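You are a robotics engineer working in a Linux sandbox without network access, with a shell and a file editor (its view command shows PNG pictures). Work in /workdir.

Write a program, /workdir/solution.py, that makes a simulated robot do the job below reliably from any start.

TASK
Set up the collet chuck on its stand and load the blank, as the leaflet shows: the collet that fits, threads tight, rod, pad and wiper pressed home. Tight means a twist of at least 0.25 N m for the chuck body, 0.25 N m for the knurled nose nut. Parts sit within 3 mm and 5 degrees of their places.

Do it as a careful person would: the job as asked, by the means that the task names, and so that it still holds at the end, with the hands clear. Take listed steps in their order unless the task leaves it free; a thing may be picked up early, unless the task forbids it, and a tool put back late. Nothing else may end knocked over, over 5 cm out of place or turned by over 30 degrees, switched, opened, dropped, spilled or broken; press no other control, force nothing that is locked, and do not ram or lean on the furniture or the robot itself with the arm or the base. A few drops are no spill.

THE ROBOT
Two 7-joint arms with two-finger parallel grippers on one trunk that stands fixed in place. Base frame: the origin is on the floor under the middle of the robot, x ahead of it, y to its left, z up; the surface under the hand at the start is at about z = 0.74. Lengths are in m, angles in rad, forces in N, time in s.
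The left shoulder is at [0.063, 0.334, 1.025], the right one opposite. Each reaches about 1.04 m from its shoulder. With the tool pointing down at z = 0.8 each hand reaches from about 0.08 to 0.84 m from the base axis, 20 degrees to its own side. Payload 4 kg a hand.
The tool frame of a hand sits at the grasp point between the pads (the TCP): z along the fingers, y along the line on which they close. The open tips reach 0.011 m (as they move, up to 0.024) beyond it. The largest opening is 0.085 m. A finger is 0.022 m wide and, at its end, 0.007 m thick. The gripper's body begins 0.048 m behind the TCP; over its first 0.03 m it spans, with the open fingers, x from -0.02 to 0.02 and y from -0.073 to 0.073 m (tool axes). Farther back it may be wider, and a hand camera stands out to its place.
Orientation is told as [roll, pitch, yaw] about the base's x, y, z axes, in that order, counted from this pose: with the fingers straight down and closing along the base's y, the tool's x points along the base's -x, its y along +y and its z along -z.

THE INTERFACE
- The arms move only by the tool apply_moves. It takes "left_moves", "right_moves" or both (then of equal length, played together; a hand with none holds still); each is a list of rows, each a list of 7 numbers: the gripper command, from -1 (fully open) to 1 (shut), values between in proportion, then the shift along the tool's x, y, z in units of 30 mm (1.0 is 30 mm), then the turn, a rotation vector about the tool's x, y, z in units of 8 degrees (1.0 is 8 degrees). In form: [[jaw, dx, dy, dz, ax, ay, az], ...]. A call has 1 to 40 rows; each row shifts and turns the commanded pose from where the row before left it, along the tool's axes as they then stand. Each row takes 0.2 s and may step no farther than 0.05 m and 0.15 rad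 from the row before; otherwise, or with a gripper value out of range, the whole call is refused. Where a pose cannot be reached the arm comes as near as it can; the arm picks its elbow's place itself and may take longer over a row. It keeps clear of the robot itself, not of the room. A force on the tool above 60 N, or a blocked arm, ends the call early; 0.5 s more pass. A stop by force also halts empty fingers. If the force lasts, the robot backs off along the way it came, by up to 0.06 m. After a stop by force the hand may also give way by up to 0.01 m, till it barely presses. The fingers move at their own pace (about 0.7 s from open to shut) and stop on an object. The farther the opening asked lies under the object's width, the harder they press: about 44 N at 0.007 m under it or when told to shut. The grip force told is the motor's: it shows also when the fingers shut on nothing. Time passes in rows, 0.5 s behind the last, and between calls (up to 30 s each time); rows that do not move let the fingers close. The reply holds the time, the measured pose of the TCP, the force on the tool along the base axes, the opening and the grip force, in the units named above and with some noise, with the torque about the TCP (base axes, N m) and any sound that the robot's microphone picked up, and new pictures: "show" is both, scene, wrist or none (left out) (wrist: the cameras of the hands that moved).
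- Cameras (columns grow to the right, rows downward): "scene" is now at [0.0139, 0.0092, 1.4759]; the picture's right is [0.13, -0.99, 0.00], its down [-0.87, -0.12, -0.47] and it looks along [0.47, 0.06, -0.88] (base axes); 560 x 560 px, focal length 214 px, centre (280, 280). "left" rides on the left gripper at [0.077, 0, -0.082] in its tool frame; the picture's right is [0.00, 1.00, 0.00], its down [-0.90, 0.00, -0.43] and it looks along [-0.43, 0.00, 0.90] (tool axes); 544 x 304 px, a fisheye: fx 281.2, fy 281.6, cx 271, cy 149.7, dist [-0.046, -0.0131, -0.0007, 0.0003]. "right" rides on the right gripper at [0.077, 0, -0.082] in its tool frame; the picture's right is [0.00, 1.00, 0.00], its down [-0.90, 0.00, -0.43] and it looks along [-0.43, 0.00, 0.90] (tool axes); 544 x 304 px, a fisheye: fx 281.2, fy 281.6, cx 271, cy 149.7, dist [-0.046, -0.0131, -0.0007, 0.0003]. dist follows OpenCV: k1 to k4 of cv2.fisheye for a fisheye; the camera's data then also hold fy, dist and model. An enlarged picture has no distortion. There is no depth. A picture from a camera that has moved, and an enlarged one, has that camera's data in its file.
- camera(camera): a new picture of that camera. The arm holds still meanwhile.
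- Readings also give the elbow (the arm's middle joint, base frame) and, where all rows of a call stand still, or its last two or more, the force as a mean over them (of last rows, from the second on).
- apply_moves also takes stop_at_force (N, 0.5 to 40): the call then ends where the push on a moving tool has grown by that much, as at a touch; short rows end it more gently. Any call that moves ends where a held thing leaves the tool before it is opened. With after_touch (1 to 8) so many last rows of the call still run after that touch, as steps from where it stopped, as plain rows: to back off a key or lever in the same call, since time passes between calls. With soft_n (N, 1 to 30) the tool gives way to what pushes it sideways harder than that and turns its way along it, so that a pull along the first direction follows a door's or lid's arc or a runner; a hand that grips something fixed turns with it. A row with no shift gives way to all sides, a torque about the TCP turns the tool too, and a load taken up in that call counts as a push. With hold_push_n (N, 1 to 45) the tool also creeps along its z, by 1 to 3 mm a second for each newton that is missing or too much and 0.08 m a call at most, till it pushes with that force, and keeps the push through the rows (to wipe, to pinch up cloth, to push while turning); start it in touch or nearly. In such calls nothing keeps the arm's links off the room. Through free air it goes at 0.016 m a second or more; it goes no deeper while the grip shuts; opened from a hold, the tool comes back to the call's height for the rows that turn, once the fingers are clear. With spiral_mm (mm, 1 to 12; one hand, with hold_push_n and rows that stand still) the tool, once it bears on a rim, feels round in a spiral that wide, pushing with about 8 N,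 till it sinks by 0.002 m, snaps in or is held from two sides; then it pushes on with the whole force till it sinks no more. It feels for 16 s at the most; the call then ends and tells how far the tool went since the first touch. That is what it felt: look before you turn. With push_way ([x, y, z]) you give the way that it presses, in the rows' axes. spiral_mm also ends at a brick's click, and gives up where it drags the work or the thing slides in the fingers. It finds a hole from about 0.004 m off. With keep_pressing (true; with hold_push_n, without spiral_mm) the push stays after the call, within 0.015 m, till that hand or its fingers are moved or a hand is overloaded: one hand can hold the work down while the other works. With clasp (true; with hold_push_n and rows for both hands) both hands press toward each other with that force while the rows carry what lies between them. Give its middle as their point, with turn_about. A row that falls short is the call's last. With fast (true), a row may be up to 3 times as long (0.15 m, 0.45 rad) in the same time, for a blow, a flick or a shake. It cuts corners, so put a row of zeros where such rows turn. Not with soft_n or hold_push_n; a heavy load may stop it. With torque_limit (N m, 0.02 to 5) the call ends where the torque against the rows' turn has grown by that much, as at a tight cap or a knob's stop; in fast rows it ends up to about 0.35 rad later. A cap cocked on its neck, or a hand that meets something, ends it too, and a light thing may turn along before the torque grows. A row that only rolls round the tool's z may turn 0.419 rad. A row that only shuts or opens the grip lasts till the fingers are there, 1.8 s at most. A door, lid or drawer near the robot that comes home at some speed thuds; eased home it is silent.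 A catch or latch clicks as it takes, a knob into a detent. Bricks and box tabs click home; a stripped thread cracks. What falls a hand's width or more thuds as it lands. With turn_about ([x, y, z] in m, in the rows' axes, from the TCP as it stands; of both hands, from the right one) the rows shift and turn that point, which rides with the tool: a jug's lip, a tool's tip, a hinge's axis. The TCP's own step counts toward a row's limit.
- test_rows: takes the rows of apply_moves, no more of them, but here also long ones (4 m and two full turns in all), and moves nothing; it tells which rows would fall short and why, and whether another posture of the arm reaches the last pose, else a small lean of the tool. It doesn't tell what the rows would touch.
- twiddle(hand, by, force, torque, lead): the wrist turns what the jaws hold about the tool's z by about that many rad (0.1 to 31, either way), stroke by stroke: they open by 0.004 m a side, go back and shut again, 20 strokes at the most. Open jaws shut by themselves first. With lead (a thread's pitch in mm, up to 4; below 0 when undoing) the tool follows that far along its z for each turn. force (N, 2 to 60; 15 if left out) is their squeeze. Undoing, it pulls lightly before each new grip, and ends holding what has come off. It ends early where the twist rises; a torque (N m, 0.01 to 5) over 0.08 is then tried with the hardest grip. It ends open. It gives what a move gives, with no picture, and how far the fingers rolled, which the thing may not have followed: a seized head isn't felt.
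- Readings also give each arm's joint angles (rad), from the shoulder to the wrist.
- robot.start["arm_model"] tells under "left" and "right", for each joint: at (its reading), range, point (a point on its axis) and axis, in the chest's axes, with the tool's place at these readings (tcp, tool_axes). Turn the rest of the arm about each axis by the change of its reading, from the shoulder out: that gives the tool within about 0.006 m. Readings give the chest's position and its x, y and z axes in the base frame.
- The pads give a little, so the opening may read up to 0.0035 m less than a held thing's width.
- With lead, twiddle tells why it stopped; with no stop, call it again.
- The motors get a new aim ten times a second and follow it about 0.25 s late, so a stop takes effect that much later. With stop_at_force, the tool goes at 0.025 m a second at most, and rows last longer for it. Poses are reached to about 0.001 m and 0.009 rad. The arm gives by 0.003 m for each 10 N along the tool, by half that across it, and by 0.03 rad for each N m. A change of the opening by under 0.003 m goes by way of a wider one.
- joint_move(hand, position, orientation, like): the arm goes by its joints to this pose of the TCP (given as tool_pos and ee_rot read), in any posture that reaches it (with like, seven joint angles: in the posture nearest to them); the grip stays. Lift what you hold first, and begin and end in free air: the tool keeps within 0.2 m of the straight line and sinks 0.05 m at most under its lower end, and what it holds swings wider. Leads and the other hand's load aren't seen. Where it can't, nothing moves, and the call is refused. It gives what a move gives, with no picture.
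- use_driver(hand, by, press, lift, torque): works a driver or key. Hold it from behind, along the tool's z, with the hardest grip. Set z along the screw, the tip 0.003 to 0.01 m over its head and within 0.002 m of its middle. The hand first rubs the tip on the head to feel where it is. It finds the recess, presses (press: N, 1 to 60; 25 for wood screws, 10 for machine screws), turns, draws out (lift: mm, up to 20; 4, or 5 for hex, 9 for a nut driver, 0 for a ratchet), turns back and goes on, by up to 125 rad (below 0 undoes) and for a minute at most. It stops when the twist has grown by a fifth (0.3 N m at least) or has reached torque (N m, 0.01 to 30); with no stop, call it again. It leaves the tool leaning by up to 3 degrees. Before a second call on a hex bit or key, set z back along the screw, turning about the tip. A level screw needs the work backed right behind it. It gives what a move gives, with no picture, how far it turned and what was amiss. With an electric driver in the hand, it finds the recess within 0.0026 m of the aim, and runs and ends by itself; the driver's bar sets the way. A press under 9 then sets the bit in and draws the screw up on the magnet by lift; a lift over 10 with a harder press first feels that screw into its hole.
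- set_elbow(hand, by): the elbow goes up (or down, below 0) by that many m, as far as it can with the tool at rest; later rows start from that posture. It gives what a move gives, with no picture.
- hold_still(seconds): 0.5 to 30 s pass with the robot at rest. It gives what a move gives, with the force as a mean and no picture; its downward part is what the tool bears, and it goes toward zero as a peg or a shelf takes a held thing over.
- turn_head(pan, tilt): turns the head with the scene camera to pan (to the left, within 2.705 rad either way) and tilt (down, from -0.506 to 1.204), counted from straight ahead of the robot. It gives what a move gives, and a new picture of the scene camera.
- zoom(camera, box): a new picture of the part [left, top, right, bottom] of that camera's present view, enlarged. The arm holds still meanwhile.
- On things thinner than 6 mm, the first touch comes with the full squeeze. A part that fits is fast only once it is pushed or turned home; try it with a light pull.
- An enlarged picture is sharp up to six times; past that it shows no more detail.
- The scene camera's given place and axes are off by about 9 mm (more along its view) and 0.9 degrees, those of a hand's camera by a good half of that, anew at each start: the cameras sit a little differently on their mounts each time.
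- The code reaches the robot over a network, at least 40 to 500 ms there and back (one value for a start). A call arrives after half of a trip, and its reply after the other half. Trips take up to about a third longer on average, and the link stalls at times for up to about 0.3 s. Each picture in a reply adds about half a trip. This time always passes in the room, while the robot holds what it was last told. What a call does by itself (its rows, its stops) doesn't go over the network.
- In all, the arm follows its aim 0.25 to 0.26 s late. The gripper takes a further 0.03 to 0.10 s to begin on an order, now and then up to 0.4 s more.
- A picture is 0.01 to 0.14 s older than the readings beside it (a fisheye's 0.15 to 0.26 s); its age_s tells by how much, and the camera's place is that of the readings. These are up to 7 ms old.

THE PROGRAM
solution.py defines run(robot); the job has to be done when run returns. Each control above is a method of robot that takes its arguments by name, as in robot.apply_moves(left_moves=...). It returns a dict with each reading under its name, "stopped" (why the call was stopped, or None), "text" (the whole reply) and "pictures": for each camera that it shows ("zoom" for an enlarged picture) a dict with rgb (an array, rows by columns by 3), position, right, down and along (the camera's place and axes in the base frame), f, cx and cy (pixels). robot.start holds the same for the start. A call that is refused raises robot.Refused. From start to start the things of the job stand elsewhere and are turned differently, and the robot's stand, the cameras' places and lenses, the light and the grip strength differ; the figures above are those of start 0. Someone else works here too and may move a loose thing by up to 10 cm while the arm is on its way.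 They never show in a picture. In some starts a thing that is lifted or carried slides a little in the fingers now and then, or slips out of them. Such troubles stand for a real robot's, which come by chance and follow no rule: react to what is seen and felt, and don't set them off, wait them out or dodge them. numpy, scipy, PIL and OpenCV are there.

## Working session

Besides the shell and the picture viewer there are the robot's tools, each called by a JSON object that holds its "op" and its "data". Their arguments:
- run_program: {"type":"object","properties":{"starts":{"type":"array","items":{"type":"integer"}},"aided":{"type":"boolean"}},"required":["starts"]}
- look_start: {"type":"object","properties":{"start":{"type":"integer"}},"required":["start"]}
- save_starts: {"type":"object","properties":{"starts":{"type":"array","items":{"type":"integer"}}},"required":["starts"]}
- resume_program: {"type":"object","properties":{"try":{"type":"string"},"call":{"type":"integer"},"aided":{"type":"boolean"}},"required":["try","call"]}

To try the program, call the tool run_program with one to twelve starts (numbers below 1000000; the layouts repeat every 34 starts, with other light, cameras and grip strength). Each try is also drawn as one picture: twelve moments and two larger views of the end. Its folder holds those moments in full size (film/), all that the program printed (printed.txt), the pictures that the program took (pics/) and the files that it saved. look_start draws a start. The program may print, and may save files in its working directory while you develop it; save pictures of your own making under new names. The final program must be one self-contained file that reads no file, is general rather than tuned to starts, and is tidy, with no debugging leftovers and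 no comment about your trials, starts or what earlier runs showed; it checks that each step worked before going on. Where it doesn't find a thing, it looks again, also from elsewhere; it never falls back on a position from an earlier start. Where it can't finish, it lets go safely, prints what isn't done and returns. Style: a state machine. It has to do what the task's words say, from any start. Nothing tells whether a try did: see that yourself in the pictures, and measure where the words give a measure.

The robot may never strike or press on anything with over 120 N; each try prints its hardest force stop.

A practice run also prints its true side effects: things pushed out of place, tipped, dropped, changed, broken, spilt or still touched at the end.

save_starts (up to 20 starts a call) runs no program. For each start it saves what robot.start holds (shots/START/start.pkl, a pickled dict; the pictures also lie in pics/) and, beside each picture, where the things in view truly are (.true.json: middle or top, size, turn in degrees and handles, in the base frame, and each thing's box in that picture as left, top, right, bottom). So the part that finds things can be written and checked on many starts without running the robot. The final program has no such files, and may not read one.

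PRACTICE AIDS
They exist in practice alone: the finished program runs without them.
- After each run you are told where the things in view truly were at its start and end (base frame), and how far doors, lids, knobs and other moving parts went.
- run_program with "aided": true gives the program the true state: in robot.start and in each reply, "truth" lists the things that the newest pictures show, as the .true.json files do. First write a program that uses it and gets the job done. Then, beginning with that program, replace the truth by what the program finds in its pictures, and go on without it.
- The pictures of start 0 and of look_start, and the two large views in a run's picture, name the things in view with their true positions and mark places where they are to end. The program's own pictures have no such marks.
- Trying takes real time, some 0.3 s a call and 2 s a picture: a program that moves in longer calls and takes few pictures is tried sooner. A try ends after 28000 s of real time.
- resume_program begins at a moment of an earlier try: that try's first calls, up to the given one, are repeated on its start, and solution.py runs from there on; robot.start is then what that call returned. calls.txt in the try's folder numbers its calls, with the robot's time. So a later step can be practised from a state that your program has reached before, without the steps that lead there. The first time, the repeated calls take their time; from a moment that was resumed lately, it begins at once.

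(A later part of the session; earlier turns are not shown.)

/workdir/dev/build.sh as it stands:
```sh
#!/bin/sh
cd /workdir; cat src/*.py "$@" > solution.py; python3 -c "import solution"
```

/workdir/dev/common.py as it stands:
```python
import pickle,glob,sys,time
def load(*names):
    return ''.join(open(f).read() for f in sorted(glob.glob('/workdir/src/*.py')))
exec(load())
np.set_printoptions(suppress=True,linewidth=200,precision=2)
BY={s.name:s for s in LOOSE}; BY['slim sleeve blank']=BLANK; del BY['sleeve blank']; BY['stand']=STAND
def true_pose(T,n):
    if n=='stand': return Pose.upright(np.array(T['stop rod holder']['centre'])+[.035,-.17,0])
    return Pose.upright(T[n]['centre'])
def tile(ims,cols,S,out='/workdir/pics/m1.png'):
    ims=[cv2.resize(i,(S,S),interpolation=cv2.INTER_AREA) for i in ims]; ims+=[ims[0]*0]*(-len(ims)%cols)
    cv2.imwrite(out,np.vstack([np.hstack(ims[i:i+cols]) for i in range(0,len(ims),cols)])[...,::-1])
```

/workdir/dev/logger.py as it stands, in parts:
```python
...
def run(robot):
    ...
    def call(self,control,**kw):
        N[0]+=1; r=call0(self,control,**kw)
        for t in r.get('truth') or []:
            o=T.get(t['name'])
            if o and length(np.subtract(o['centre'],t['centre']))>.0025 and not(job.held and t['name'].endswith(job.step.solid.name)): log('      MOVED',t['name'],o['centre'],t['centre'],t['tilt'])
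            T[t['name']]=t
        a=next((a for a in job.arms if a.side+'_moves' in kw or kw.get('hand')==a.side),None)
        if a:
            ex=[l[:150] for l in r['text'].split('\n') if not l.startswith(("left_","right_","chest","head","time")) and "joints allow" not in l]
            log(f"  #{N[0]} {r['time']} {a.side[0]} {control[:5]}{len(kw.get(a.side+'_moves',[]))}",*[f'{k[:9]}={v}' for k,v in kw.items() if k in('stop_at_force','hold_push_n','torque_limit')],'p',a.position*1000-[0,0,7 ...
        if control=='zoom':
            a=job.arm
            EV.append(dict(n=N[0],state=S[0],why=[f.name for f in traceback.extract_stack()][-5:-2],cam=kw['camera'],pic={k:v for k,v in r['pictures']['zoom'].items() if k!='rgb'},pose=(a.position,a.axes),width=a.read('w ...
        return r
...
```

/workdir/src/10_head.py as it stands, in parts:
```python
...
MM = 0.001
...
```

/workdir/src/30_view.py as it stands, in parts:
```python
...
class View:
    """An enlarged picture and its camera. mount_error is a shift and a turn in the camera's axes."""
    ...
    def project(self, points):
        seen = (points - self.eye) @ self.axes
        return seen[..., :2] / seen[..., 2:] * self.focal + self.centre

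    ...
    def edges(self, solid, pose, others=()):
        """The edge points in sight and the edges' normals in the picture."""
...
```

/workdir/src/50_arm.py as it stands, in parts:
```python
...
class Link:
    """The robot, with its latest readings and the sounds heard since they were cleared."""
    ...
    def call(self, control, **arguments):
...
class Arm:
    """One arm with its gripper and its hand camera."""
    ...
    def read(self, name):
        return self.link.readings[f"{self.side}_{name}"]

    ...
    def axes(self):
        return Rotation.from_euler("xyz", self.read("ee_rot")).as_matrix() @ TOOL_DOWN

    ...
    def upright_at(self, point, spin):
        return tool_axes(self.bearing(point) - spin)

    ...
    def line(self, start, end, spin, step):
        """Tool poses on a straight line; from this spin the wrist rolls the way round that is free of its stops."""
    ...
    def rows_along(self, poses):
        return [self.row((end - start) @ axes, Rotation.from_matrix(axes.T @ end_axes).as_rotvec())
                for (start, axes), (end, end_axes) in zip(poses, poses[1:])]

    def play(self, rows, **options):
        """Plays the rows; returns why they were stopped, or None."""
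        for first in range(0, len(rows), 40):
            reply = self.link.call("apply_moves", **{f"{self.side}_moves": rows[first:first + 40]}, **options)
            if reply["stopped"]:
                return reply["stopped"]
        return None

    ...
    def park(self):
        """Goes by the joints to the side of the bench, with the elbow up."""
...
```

```bash
cd /workdir; cut -c1-230 runs/009_start3/log.txt | head -52;  cut -c1-230 runs/009_start6/log.txt | grep -v 'TROUBLE\|RECOVER\|INSPECT' | sed -n '1,4p;24,38p;50,70p'
cat > dev/pics.py <<'E'
import sys,glob,cv2,numpy as np
# usage: pics.py cols size run:calls ...
cols,S=int(sys.argv[1]),int(sys.argv[2]); ims=[]
for a in sys.argv[3:]:
    r,c=a.split(':'); lo,hi=(c.split('-')*2)[:2] if ',' not in c else (0,0)
    for f in sorted(glob.glob(f'/workdir/runs/{r}/pics/*.png')):
        n=int(f.split('/')[-1].split('_')[0])
        if (str(n) in c.split(',')) if ',' in c else int(lo)<=n<=int(hi):
            im=cv2.resize(cv2.imread(f),(S,S),interpolation=cv2.INTER_AREA); cv2.putText(im,f'{r[4:]} {n}',(2,12),0,.45,(255,0,255)); ims.append(im)
ims+=[ims[0]*0]*(-len(ims)%cols)
cv2.imwrite('/workdir/pics/m1.png',np.vstack([np.hstack(ims[i:i+cols]) for i in range(0,len(ims),cols)]))
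E
python3 dev/pics.py 4 380 009_start3:29-39 009_start6:29-38
```

```text
== SURVEY  (call 0) cpu 0
  #1 3.0 l joint0 p [329.6 580.7 300.2] spin 5.3 lean 0.000 F [1.3 0.4 0.3] w 85.5 J [-0.8  0.2 -0.   1.7  0.   1.3  2.2]
  #2 7.0 r joint0 p [ 329.8 -579.8  300. ] spin 1.0 lean 0.004 F [-0.4  0.3  0.5] w 85.3 J [-0.7  0.2  0.   1.7 -0.   1.3  2.2]
   missing []
== CALIBRATE  (call 11) cpu 20
  #12 35.4 r apply23 p [592.1  25.  216.6] spin 0.8 lean 0.008 F [-1.  -0.9 -0.6] w 85.3 J [ 0.4  0.9 -0.5  0.7  0.4  1.5  2.2]
    @13 fit stand 0.84 [591.7  11.3   1.3] tilt 0.3 tool [ -1.5 -12.  215.4] 
  #14 38.9 r apply11 p [562.8  -3.4 147. ] spin 1.2 lean 0.299 F [-0.1  0.4  0.1] w 85.3
    @15 fit stand 0.83 [592.5  12.2   0.9] tilt 0.6 tool [  0.6 -11.6 149.4] 
  #16 43.6 r apply17 p [591.7  13.6 139.3] spin 2.4 lean 0.003 F [ 0.3 -0.1 -0.2] w 85.3 J [ 0.5  0.9 -0.1  1.   0.1  1.3  0.7]
    @17 fit stand 0.84 [596.6  12.8   1.4] tilt 0.3 tool [  0.5   4.5 137.9] 
  #18 48.3 r apply17 p [597.3  10.7 140.1] spin 3.9 lean 0.004 F [-0.1 -0.5  0.2] w 85.3 J [ 0.6  0.9  0.2  1.  -0.2  1.3 -0.7]
    @19 fit stand 0.83 [597.8   8.6   1.6] tilt 0.2 tool [  0.6   2.3 138.5] 
  #20 54.4 r apply23 p [ 328.1 -575.7  300.7] spin 3.9 lean 0.002 F [ 0.8 -0.2  0. ] w 85.3 J [-0.1  0.2  0.8  1.7 -0.1  1.3 -0.6]
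  #21 59.4 l apply22 p [598.9   8.4 221.5] spin 5.5 lean 0.002 F [-0.3 -0.4  0.7] w 85.5 J [ 0.4  0.9 -0.5  0.8  0.4  1.5  2.2]
    @22 fit stand 0.84 [597.7  12.2  -6.6] tilt 0.2 tool [  0.2   3.5 228.1] 
  #23 62.9 l apply11 p [569.1  29.8 143.2] spin 5.1 lean 0.304 F [0.7 1.1 0.1] w 85.5
    @24 fit stand 0.82 [598.8  12.3  -5.9] tilt 0.4 tool [  4.5  10.8 152.6] 
  #25 67.5 l apply17 p [599.   12.  141.5] spin 3.9 lean 0.002 F [-1.4  0.  -0.1] w 85.5 J [ 0.5  0.9 -0.1  1.   0.1  1.3  0.7]
    @26 fit stand 0.86 [591.7  13.8  -6.4] tilt 0.3 tool [ -4.1   6.4 147.9] 
  #27 72.3 l apply17 p [592.6  13.4 139.8] spin 2.4 lean 0.004 F [-0.1  0.2 -0.2] w 85.5 J [ 0.6  0.9  0.3  1.  -0.2  1.2 -0.6]
    @28 fit stand 0.85 [589.4   7.7  -6.2] tilt 0.1 tool [ -4.1   4.3 146. ] 
   cal [  1.6  -2.7  -7.9  -5.2 -11.7   5.7] [593.9   9.6 740. ]
   cal [-2.7  1.8  2.6 -1.8  8.4 -4.6] [594.9  10.1 740. ]
== NEXT_STEP  (call 28) cpu 24
== LOCATE stop rod (call 28) cpu 24
      MOVED stores carton [0.948, 0.313, 0.79] [0.932, 0.486, 0.788] 0
  #29 76.2 l apply11 p [628.  175.1 160. ] spin 3.0 lean 0.006 F [1.5 0.5 0. ] w 85.5
      MOVED stores carton [0.932, 0.486, 0.788] [0.948, 0.313, 0.79] 0
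      MOVED stores carton [0.948, 0.313, 0.79] [0.932, 0.486, 0.788] 0
== PICK stop rod (call 30) cpu 26
      MOVED stores carton [0.932, 0.486, 0.788] [0.948, 0.313, 0.79] 0
      MOVED stores carton [0.948, 0.313, 0.79] [0.932, 0.486, 0.788] 0
  #31 81.6 l apply8 p [625.7 169.3  91.8] spin 3.0 lean 0.003 F [-0.1 -0.4 -0.3] w 27.7
      MOVED stores carton [0.932, 0.486, 0.788] [0.948, 0.313, 0.79] 0
      MOVED stores carton [0.948, 0.313, 0.79] [0.932, 0.486, 0.788] 0
    @32 fit stop rod 0.82 [625.9 169.6  22.3] tilt 0.0 tool [ 0.1 -0.1 91.5] | T [627. 171.  22.] tilt 0 yaw -65.0
      MOVED stores carton [0.932, 0.486, 0.788] [0.948, 0.313, 0.79] 0
      MOVED stores carton [0.948, 0.313, 0.79] [0.932, 0.486, 0.788] 0
  #33 84.0 l apply7 p [625.5 166.2  60.3] spin 3.0 lean 0.005 F [-0.6 -0.5  0.1] w 27.7
      MOVED stores carton [0.932, 0.486, 0.788] [0.948, 0.313, 0.79] 0
      MOVED stores carton [0.948, 0.313, 0.79] [0.932, 0.486, 0.788] 0
    @34 fit stop rod 0.76 [625.9 169.6  22.4] tilt 0.0 tool [-0.3 -3.7 59.8] | T [627. 171.  22.] tilt 0 yaw -65.0
      MOVED stores carton [0.932, 0.486, 0.788] [0.948, 0.313, 0.79] 0
      MOVED stores carton [0.948, 0.313, 0.79] [0.932, 0.486, 0.788] 0
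  #35 85.8 l apply4 p [626.3 171.6  49. ] spin 3.0 lean 0.003 F [ 0.7  0.3 -0.4] w 27.7
      MOVED stores carton [0.932, 0.486, 0.788] [0.948, 0.313, 0.79] 0
      MOVED stores carton [0.948, 0.313, 0.79] [0.932, 0.486, 0.788] 0
  #36 87.1 l apply1 p [626.2 171.6  48.8] spin 3.0 lean 0.003 F [-0.2 -0.4 -0.5] w 11.5
== INSPECT stop rod (call 36) cpu 27
      MOVED stores carton [0.932, 0.486, 0.788] [0.948, 0.313, 0.79] 0
      MOVED stores carton [0.948, 0.313, 0.79] [0.932, 0.486, 0.788] 0
== SURVEY  (call 0) cpu 1
  #1 8.9 l joint0 p [330.2 580.3 300.2] spin 5.3 lean 0.002 F [ 0.8 -0.9 -0.6] w 85.3 J [-0.8  0.2 -0.   1.7 -0.   1.3  2.2]
  #2 12.2 r joint0 p [ 329.8 -579.9  300.1] spin 1.0 lean 0.000 F [-0.3  0.4 -0.1] w 85.1 J [-0.8  0.2 -0.   1.7  0.   1.3  2.2]
   missing []
   cal [ 4.1  6.2  8.9 -7.4  7.7 -5.4] [645. -40. 740.]
== NEXT_STEP  (call 28) cpu 22
== LOCATE stop rod (call 28) cpu 22
  #29 81.7 r apply23 p [ 328.7 -579.3  300.4] spin 3.9 lean 0.004 F [ 0.  -0.2  0.1] w 85.1 J [-0.1  0.2  0.8  1.7 -0.1  1.3 -0.6]
      MOVED stores carton [0.998, 0.263, 0.79] [0.982, 0.436, 0.788] 0
  #30 86.9 l apply22 p [824.2 255.6 159. ] spin 2.9 lean 0.211 F [-0.4 -0.8 -0.3] w 85.3 J [ 0.1  1.2  0.2  0.3 -0.2  1.4 -0.2]
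      MOVED stores carton [0.982, 0.436, 0.788] [0.998, 0.263, 0.79] 0
      MOVED stores carton [0.998, 0.263, 0.79] [0.982, 0.436, 0.788] 0
== PICK stop rod (call 31) cpu 24
      MOVED stores carton [0.982, 0.436, 0.788] [0.998, 0.263, 0.79] 0
      MOVED stores carton [0.998, 0.263, 0.79] [0.982, 0.436, 0.788] 0
  #32 91.9 l apply8 p [856.1 261.   96.8] spin 3.1 lean 0.303 F [-0.1  0.   0.3] w 28.1
      MOVED stores carton [0.982, 0.436, 0.788] [0.998, 0.263, 0.79] 0
      MOVED stores carton [0.998, 0.263, 0.79] [0.982, 0.436, 0.788] 0
    @33 fit stop rod 0.56 [864.1 258.3  22.2] tilt 0.0 tool [-21.2   2.7  94.6] | T [865. 258.  22.] tilt 0 yaw 6.0
  #37 97.3 l apply1 p [856.8 258.   51.2] spin 3.1 lean 0.295 F [ 0.1 -0.5  0.4] w 12.1
      MOVED stores carton [0.982, 0.436, 0.788] [0.998, 0.263, 0.79] 0
      MOVED stores carton [0.998, 0.263, 0.79] [0.982, 0.436, 0.788] 0
  #38 98.7 l apply4 p [857.3 256.9  70. ] spin 3.1 lean 0.295 F [ 0.5 -0.1  0.9] w 12.1
      MOVED stores carton [0.982, 0.436, 0.788] [0.998, 0.263, 0.79] 0
      MOVED stores carton [0.998, 0.263, 0.79] [0.982, 0.436, 0.788] 0
    @39 fit stop rod 0.32 [864.9 256.8  40.9] tilt 0.0 tool [-7.6  0.1 51.1] | T [865. 257.  41.] tilt 1 yaw 6.0
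    @39 fit stop rod 0.32 [864.8 256.8  40.7] tilt 0.2 tool [-7.7  0.1 51.3] | T [865. 257.  41.] tilt 1 yaw 6.0
      MOVED stores carton [0.982, 0.436, 0.788] [0.998, 0.263, 0.79] 0
      MOVED stores carton [0.998, 0.263, 0.79] [0.982, 0.436, 0.788] 0
  #40 100.5 l apply3 p [857.3 257.1  71.7] spin 3.1 lean 0.295 F [ 0.  -0.2 -0.4] w 12.1
      MOVED stores carton [0.982, 0.436, 0.788] [0.998, 0.263, 0.79] 0
      MOVED stores carton [0.998, 0.263, 0.79] [0.982, 0.436, 0.788] 0
    @41 fit stop rod 0.3 [864.7 257.1  42.7] tilt 0.0 tool [-7.7 -0.  50.9] | T [865. 257.  42.] tilt 1 yaw 6.0
    @41 fit stop rod 0.31 [864.7 257.1  42.6] tilt 0.1 tool [-7.7 -0.  51.1] | T [865. 257.  42.] tilt 1 yaw 6.0
      MOVED stores carton [0.982, 0.436, 0.788] [0.998, 0.263, 0.79] 0
      MOVED stores carton [0.998, 0.263, 0.79] [0.982, 0.436, 0.788] 0
    @42 fit stop rod 0.31 [864.7 257.1  42.5] tilt 0.0 tool [-7.8 -0.  51.1] | T [865. 257.  42.] tilt 1 yaw 6.0
    @42 fit stop rod 0.31 [864.7 257.1  42.4] tilt 0.1 tool [-7.8 -0.  51.2] | T [865. 257.  42.] tilt 1 yaw 6.0
      MOVED stores carton [0.982, 0.436, 0.788] [0.998, 0.263, 0.79] 0
      MOVED stores carton [0.998, 0.263, 0.79] [0.982, 0.436, 0.788] 0
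```

View /workdir/pics/m1.png

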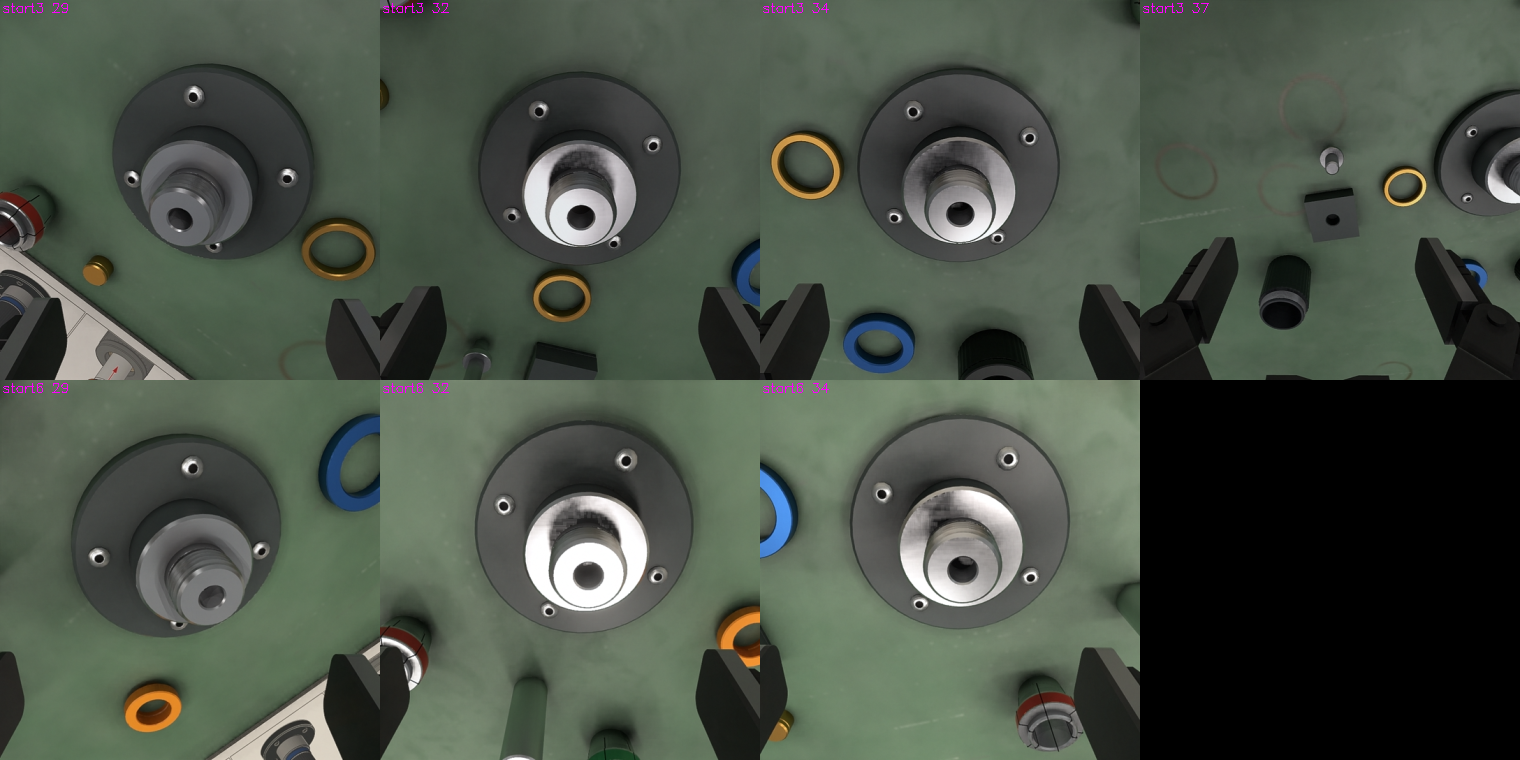

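```bash
cd /workdir && sed -i "s/if o and length/if o and 'carton' not in t['name'] and length/" dev/logger.py && cat >> dev/common.py <<'E'
def events(run):
    EV=pickle.load(open(f'/workdir/runs/{run}/ev.pkl','rb')); fs=sorted(glob.glob(f'/workdir/runs/{run}/pics/*_zoom.png'),key=lambda f:int(f.split('/')[-1].split('_')[0]))[-len(EV):]
    for e,f in zip(EV,fs): e['file']=f; e['run']=run
    return EV
def view_of(e):
    e['pic']['rgb']=cv2.imread(e['file'])[...,::-1].copy(); return View(e['pic'],e['mount'])
def draw(im,v,so,pose,others=(),col=(255,0,255)):
    for u in v.project(v.edges(so,pose,others)[0]): cv2.circle(im,tuple(np.rint(u).astype(int)),1,col,-1)
    return im
E
cat > dev/pics.py <<'E'
exec(open('/workdir/dev/common.py').read())
# usage: pics.py cols size run:calls ...
cols,S=int(sys.argv[1]),int(sys.argv[2]); ims=[]
for a in sys.argv[3:]:
    r,c=a.split(':'); rg=[[int(x) for x in (p.split('-')*2)[:2]] for p in c.split(',')]
    for e in events(r):
        if any(lo<=e['n']<=hi for lo,hi in rg):
            im=cv2.imread(e['file'])[...,::-1].copy(); cv2.putText(im,f"{r[9:]}: {e['n']} {e['state']}",(2,22),0,.8,(255,0,255),2); ims.append(im)
tile(ims,cols,S)
E
python3 dev/pics.py 4 380 009_start3:31-40 009_start6:32-41; grep -v carton runs/009_start6/log.txt | tail -5 | cut -c1-250;  grep -v carton runs/009_start3/log.txt | tail -9 | cut -c1-250; sed -n 28,34p runs/009_start3/calls.txt
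```

```text
== WITHDRAW stop rod (call 48) cpu 27
== SET_DOWN stop rod (call 48) cpu 27
  #49 107.5 l apply12 p [733.  198.4  63.9] spin 3.0 lean 0.302 F [ 0.7 -0.1 -0.4] w 0.0 stopped in row 11 (left hand): the held thing left the tool; the commanded pose is now the measured one
!! TROUBLE the left hand did not arrive: stopped in row 11 (left hand): the held thing left the tool; the commanded pose is now the measured one | T [854. 215.  10.] tilt 103 yaw 77.0
!! TROUBLE the left hand did not arrive: stopped in row 11 (left hand): the held thing left the tool; the commanded pose is now the measured one | T [854. 215.  10.] tilt 103 yaw 77.0
    @48 fit stop rod 0.3 [617.8 171.2  35.4] tilt 4.2 tool [-9.6  0.6 55.5] | T [626. 170.  42.] tilt 0 yaw -65.0
!! TROUBLE the stop rod does not show between the fingers | T [626. 170.  42.] tilt 0 yaw -65.0
== WITHDRAW stop rod (call 48) cpu 30
== SET_DOWN stop rod (call 48) cpu 30
  #49 99.2 l apply10 p [680.3 242.6  59.5] spin 3.0 lean 0.003 F [-0.7 -0.5  0.1] w 11.5
  #50 101.0 l apply6 stop_at_f=5 p [680.6 242.8  49. ] spin 3.0 lean 0.004 F [ 0.3 -1.  -0.9] w 11.5 stopped in row 5 (left hand): the force on the tool changed by as much as was asked; the commanded pose now lies on the row's line, as far along as t
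  #51 102.0 l apply1 p [680.5 242.8  49. ] spin 3.0 lean 0.004 F [-0.6  0.2 -0.4] w 27.5
  #52 103.7 l apply5 p [679.7 241.8  84.1] spin 3.0 lean 0.004 F [0.  0.7 0.7] w 27.5
  #53 108.4 l apply20 p [329.6 582.  300.6] spin 3.0 lean 0.005 F [0.5 0.  0.9] w 27.5 J [-0.3  0.2  0.5  1.7 -0.1  1.3  0. ]
28 72.5 s zoom
29 76.2 s apply_moves
30 76.4 s zoom
31 81.6 s apply_moves
32 81.8 s zoom
33 84.0 s apply_moves
34 84.2 s zoom
```

View /workdir/pics/m1.png

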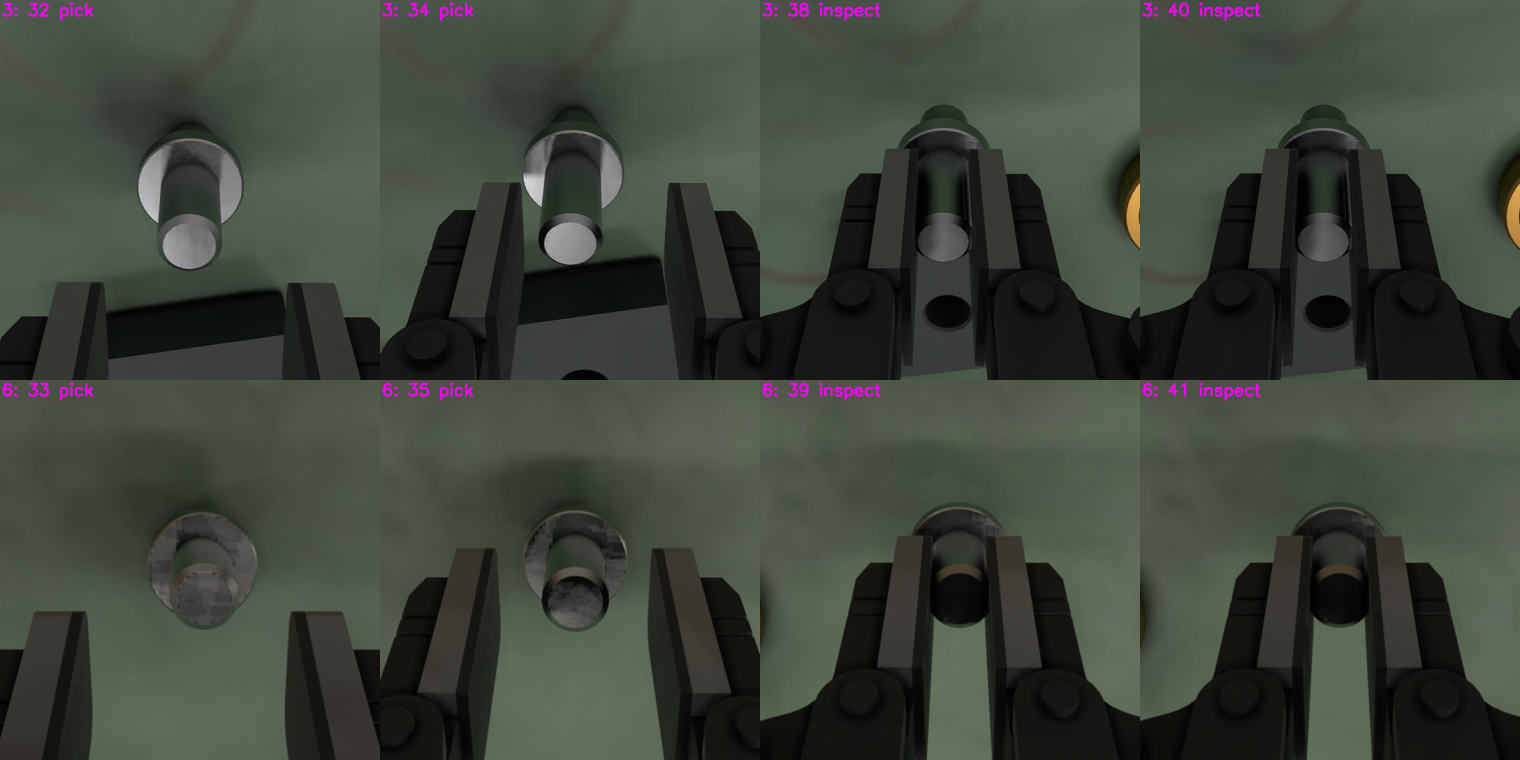

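```bash
cd /workdir && cat > dev/d2.py <<'E'


def run(robot):
    np.set_printoptions(suppress=True,linewidth=200,precision=1)
    F=open('log.txt','w'); link=Link(robot); A=[Arm(link,s) for s in('left','right')]
    for a in A: a.park()
    a=A[0]; aim=(a.position,a.axes)
    for p,spin,step in (((.594,.01,.9),2.4,40),((.626,.17,.9),3.,40),((.626,.17,.83),3.,20),((.626,.17,.80),3.,8),((.628,.171,.79),3.,4),((.628,.171,.9),3.,20),((.594,.01,.93),3,25),((.594,.01,.92),3,4),((.595,.011,.915),3,4),((.595,.011,.86),3,4)):
        p=np.array(p); end=(p,a.upright_at(p,spin))
        a.play(a.rows_along(a.line(aim,end,a.spin,step*MM))); aim=end
        E=[];t0=link.readings['time']
        for i in range(6):
            E.append(f"{link.readings['time']-t0:.1f}:{(a.position-p)*1000}"); link.call('hold_still',seconds=.5)
        print(p,step,*E,np.array(a.read('joint angles')),Rotation.from_matrix(a.axes@end[1].T).as_rotvec()*1000,file=F,flush=True)
E
dev/build.sh dev/d2.py
```

```text
(no output)
```

{"op": "run_program", "data": {"starts": [3], "aided": true}}

```text
start 3: the program ran to its end; ended at 96 s after 72 calls; force stops 0; side effects: none; picture: runs/010_start3/film.png
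truly, at the start (base frame, m): blue spacer ring middle [0.441, 0.039, 0.745], turned -104.0 degrees; red band collet middle [0.714, -0.072, 0.761], turned -3.0 degrees; slim sleeve blank middle [0.755, -0.33, 0.775], turned -42.0 degrees; bronze thrust ring middle [0.579, 0.103, 0.744], turned 177.0 degrees; stop rod middle [0.627, 0.171, 0.762], turned -65.0 degrees; brass stop pad middle [0.726, -0.003, 0.747], turned 77.0 degrees; chuck body middle [0.483, 0.246, 0.771], turned -179.0 degrees; knurled nose nut middle [0.444, -0.054, 0.758], turned 174.0 degrees; orange wiper ring middle [0.485, -0.3, 0.747], turned 70.0 degrees; stop rod holder middle [0.56, 0.18, 0.749], turned -90.0 degrees; green band collet middle [0.56, -0.16, 0.761], turned -90.0 degrees; chuck leaflet middle [0.866, 0.012, 0.873], turned -90.0 degrees
truly, at the end (base frame, m): blue spacer ring middle [0.441, 0.039, 0.745], turned -104.0 degrees; red band collet middle [0.714, -0.072, 0.761], turned -3.0 degrees; slim sleeve blank middle [0.755, -0.33, 0.775], turned -42.0 degrees; bronze thrust ring middle [0.579, 0.103, 0.744], turned 177.0 degrees; stop rod middle [0.627, 0.171, 0.762], turned -65.0 degrees; chuck body middle [0.483, 0.246, 0.771], turned -179.0 degrees; knurled nose nut middle [0.444, -0.054, 0.758], turned 174.0 degrees; orange wiper ring middle [0.485, -0.3, 0.747], turned 70.0 degrees; green band collet middle [0.56, -0.16, 0.761], turned -90.0 degrees; stop rod holder middle [0.56, 0.18, 0.749], turned -90.0 degrees; chuck leaflet middle [0.866, 0.012, 0.873], turned -90.0 degrees
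```

```bash
cd /workdir && cat runs/010_start3/log.txt
```

```text
[0.6 0.  0.9] 40 0.0:[ 2.6 -1.1 -0.4] 1.2:[ 2.4 -0.9  0.1] 2.3:[ 2.3 -0.9 -0.1] 3.5:[ 2.4 -0.9  0. ] 4.7:[ 2.4 -0.9  0. ] 5.8:[ 2.4 -0.9  0. ] [ 0.6  0.9  0.2  1.  -0.2  1.3 -0.6] [ 2.5 -2.6 -6.5]
[0.6 0.2 0.9] 40 0.0:[-3.6  1.2  2.3] 1.1:[-3.7  0.9  1.9] 2.3:[-3.7  0.9  2. ] 3.4:[-3.7  0.9  2. ] 4.6:[-3.7  0.9  2. ] 5.7:[-3.7  0.9  2. ] [ 0.3  0.8  0.1  1.2 -0.1  1.2 -0.1] [-0.6 -4.   7.7]
[0.6 0.2 0.8] 20 0.0:[-0.2 -1.2  2.2] 1.1:[-0.3 -1.1  2.2] 2.3:[-0.3 -1.   2.1] 3.4:[-0.3 -1.1  2.1] 4.6:[-0.3 -1.1  2.1] 5.7:[-0.3 -1.1  2.1] [ 0.3  0.9  0.1  1.3 -0.1  1.  -0.1] [-0.6 -4.   7.7]
[0.6 0.2 0.8] 8 0.0:[-0.9 -0.5  1.1] 1.2:[-1.  -0.5  1.2] 2.4:[-1.  -0.5  1.1] 3.5:[-1.  -0.5  1.2] 4.7:[-1.  -0.5  1.1] 5.8:[-1.  -0.5  1.1] [ 0.3  0.9  0.1  1.3 -0.1  1.  -0.1] [-0.6 -4.   7.7]
[0.6 0.2 0.8] 4 0.0:[-1.7  0.7 -1. ] 1.1:[-1.7  0.6 -0.5] 2.3:[-1.8  0.6 -0.6] 3.4:[-1.7  0.6 -0.6] 4.6:[-1.7  0.6 -0.6] 5.7:[-1.7  0.6 -0.6] [ 0.3  0.9  0.1  1.3 -0.1  0.9 -0.1] [-0.5 -4.   5.2]
[0.6 0.2 0.9] 20 0.0:[-2.   0.4 -1.9] 1.2:[-2.1 -0.1 -1.7] 2.4:[-2.  -0.1 -1.7] 3.5:[-2.  -0.1 -1.7] 4.7:[-2.1 -0.1 -1.7] 5.8:[-2.1 -0.1 -1.7] [ 0.3  0.8  0.1  1.2 -0.1  1.2 -0.1] [-0.5 -4.   5.2]
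[0.6 0.  0.9] 25 0.0:[-2.   0.8 -0.2] 1.1:[-2.2  0.8 -0.2] 2.3:[-2.2  0.8 -0.4] 3.4:[-2.2  0.8 -0.3] 4.6:[-2.2  0.8 -0.3] 5.8:[-2.2  0.8 -0.3] [ 0.6  0.8  0.   1.  -0.   1.4 -0.1] [-1.2 -2.8  0.3]
[0.6 0.  0.9] 4 0.0:[-0.7  0.5 -0.8] 1.1:[-0.6  0.  -0.3] 2.3:[-0.6  0.1 -0.5] 3.4:[-0.6  0.1 -0.4] 4.6:[-0.6  0.1 -0.4] 5.8:[-0.6  0.1 -0.4] [ 0.6  0.8  0.   1.  -0.   1.3 -0.1] [-1.2 -2.8  0.3]
[0.6 0.  0.9] 4 0.0:[-1.  -1.5  0. ] 1.1:[-0.9 -1.4  0. ] 2.3:[-0.9 -1.4  0. ] 3.4:[-0.9 -1.4  0. ] 4.6:[-0.9 -1.4  0. ] 5.8:[-0.8 -1.4  0. ] [ 0.6  0.9  0.   1.  -0.   1.3 -0.1] [-1.2 -2.8 -1.8]
[0.6 0.  0.9] 4 0.0:[ 0.7 -0.4  1.3] 1.1:[ 0.7 -0.3  1.4] 2.3:[ 0.7 -0.3  1.4] 3.5:[ 0.7 -0.3  1.4] 4.6:[ 0.7 -0.3  1.4] 5.8:[ 0.7 -0.3  1.4] [ 0.6  0.9  0.   1.  -0.   1.2 -0.1] [-1.2 -2.8 -1.8]
```

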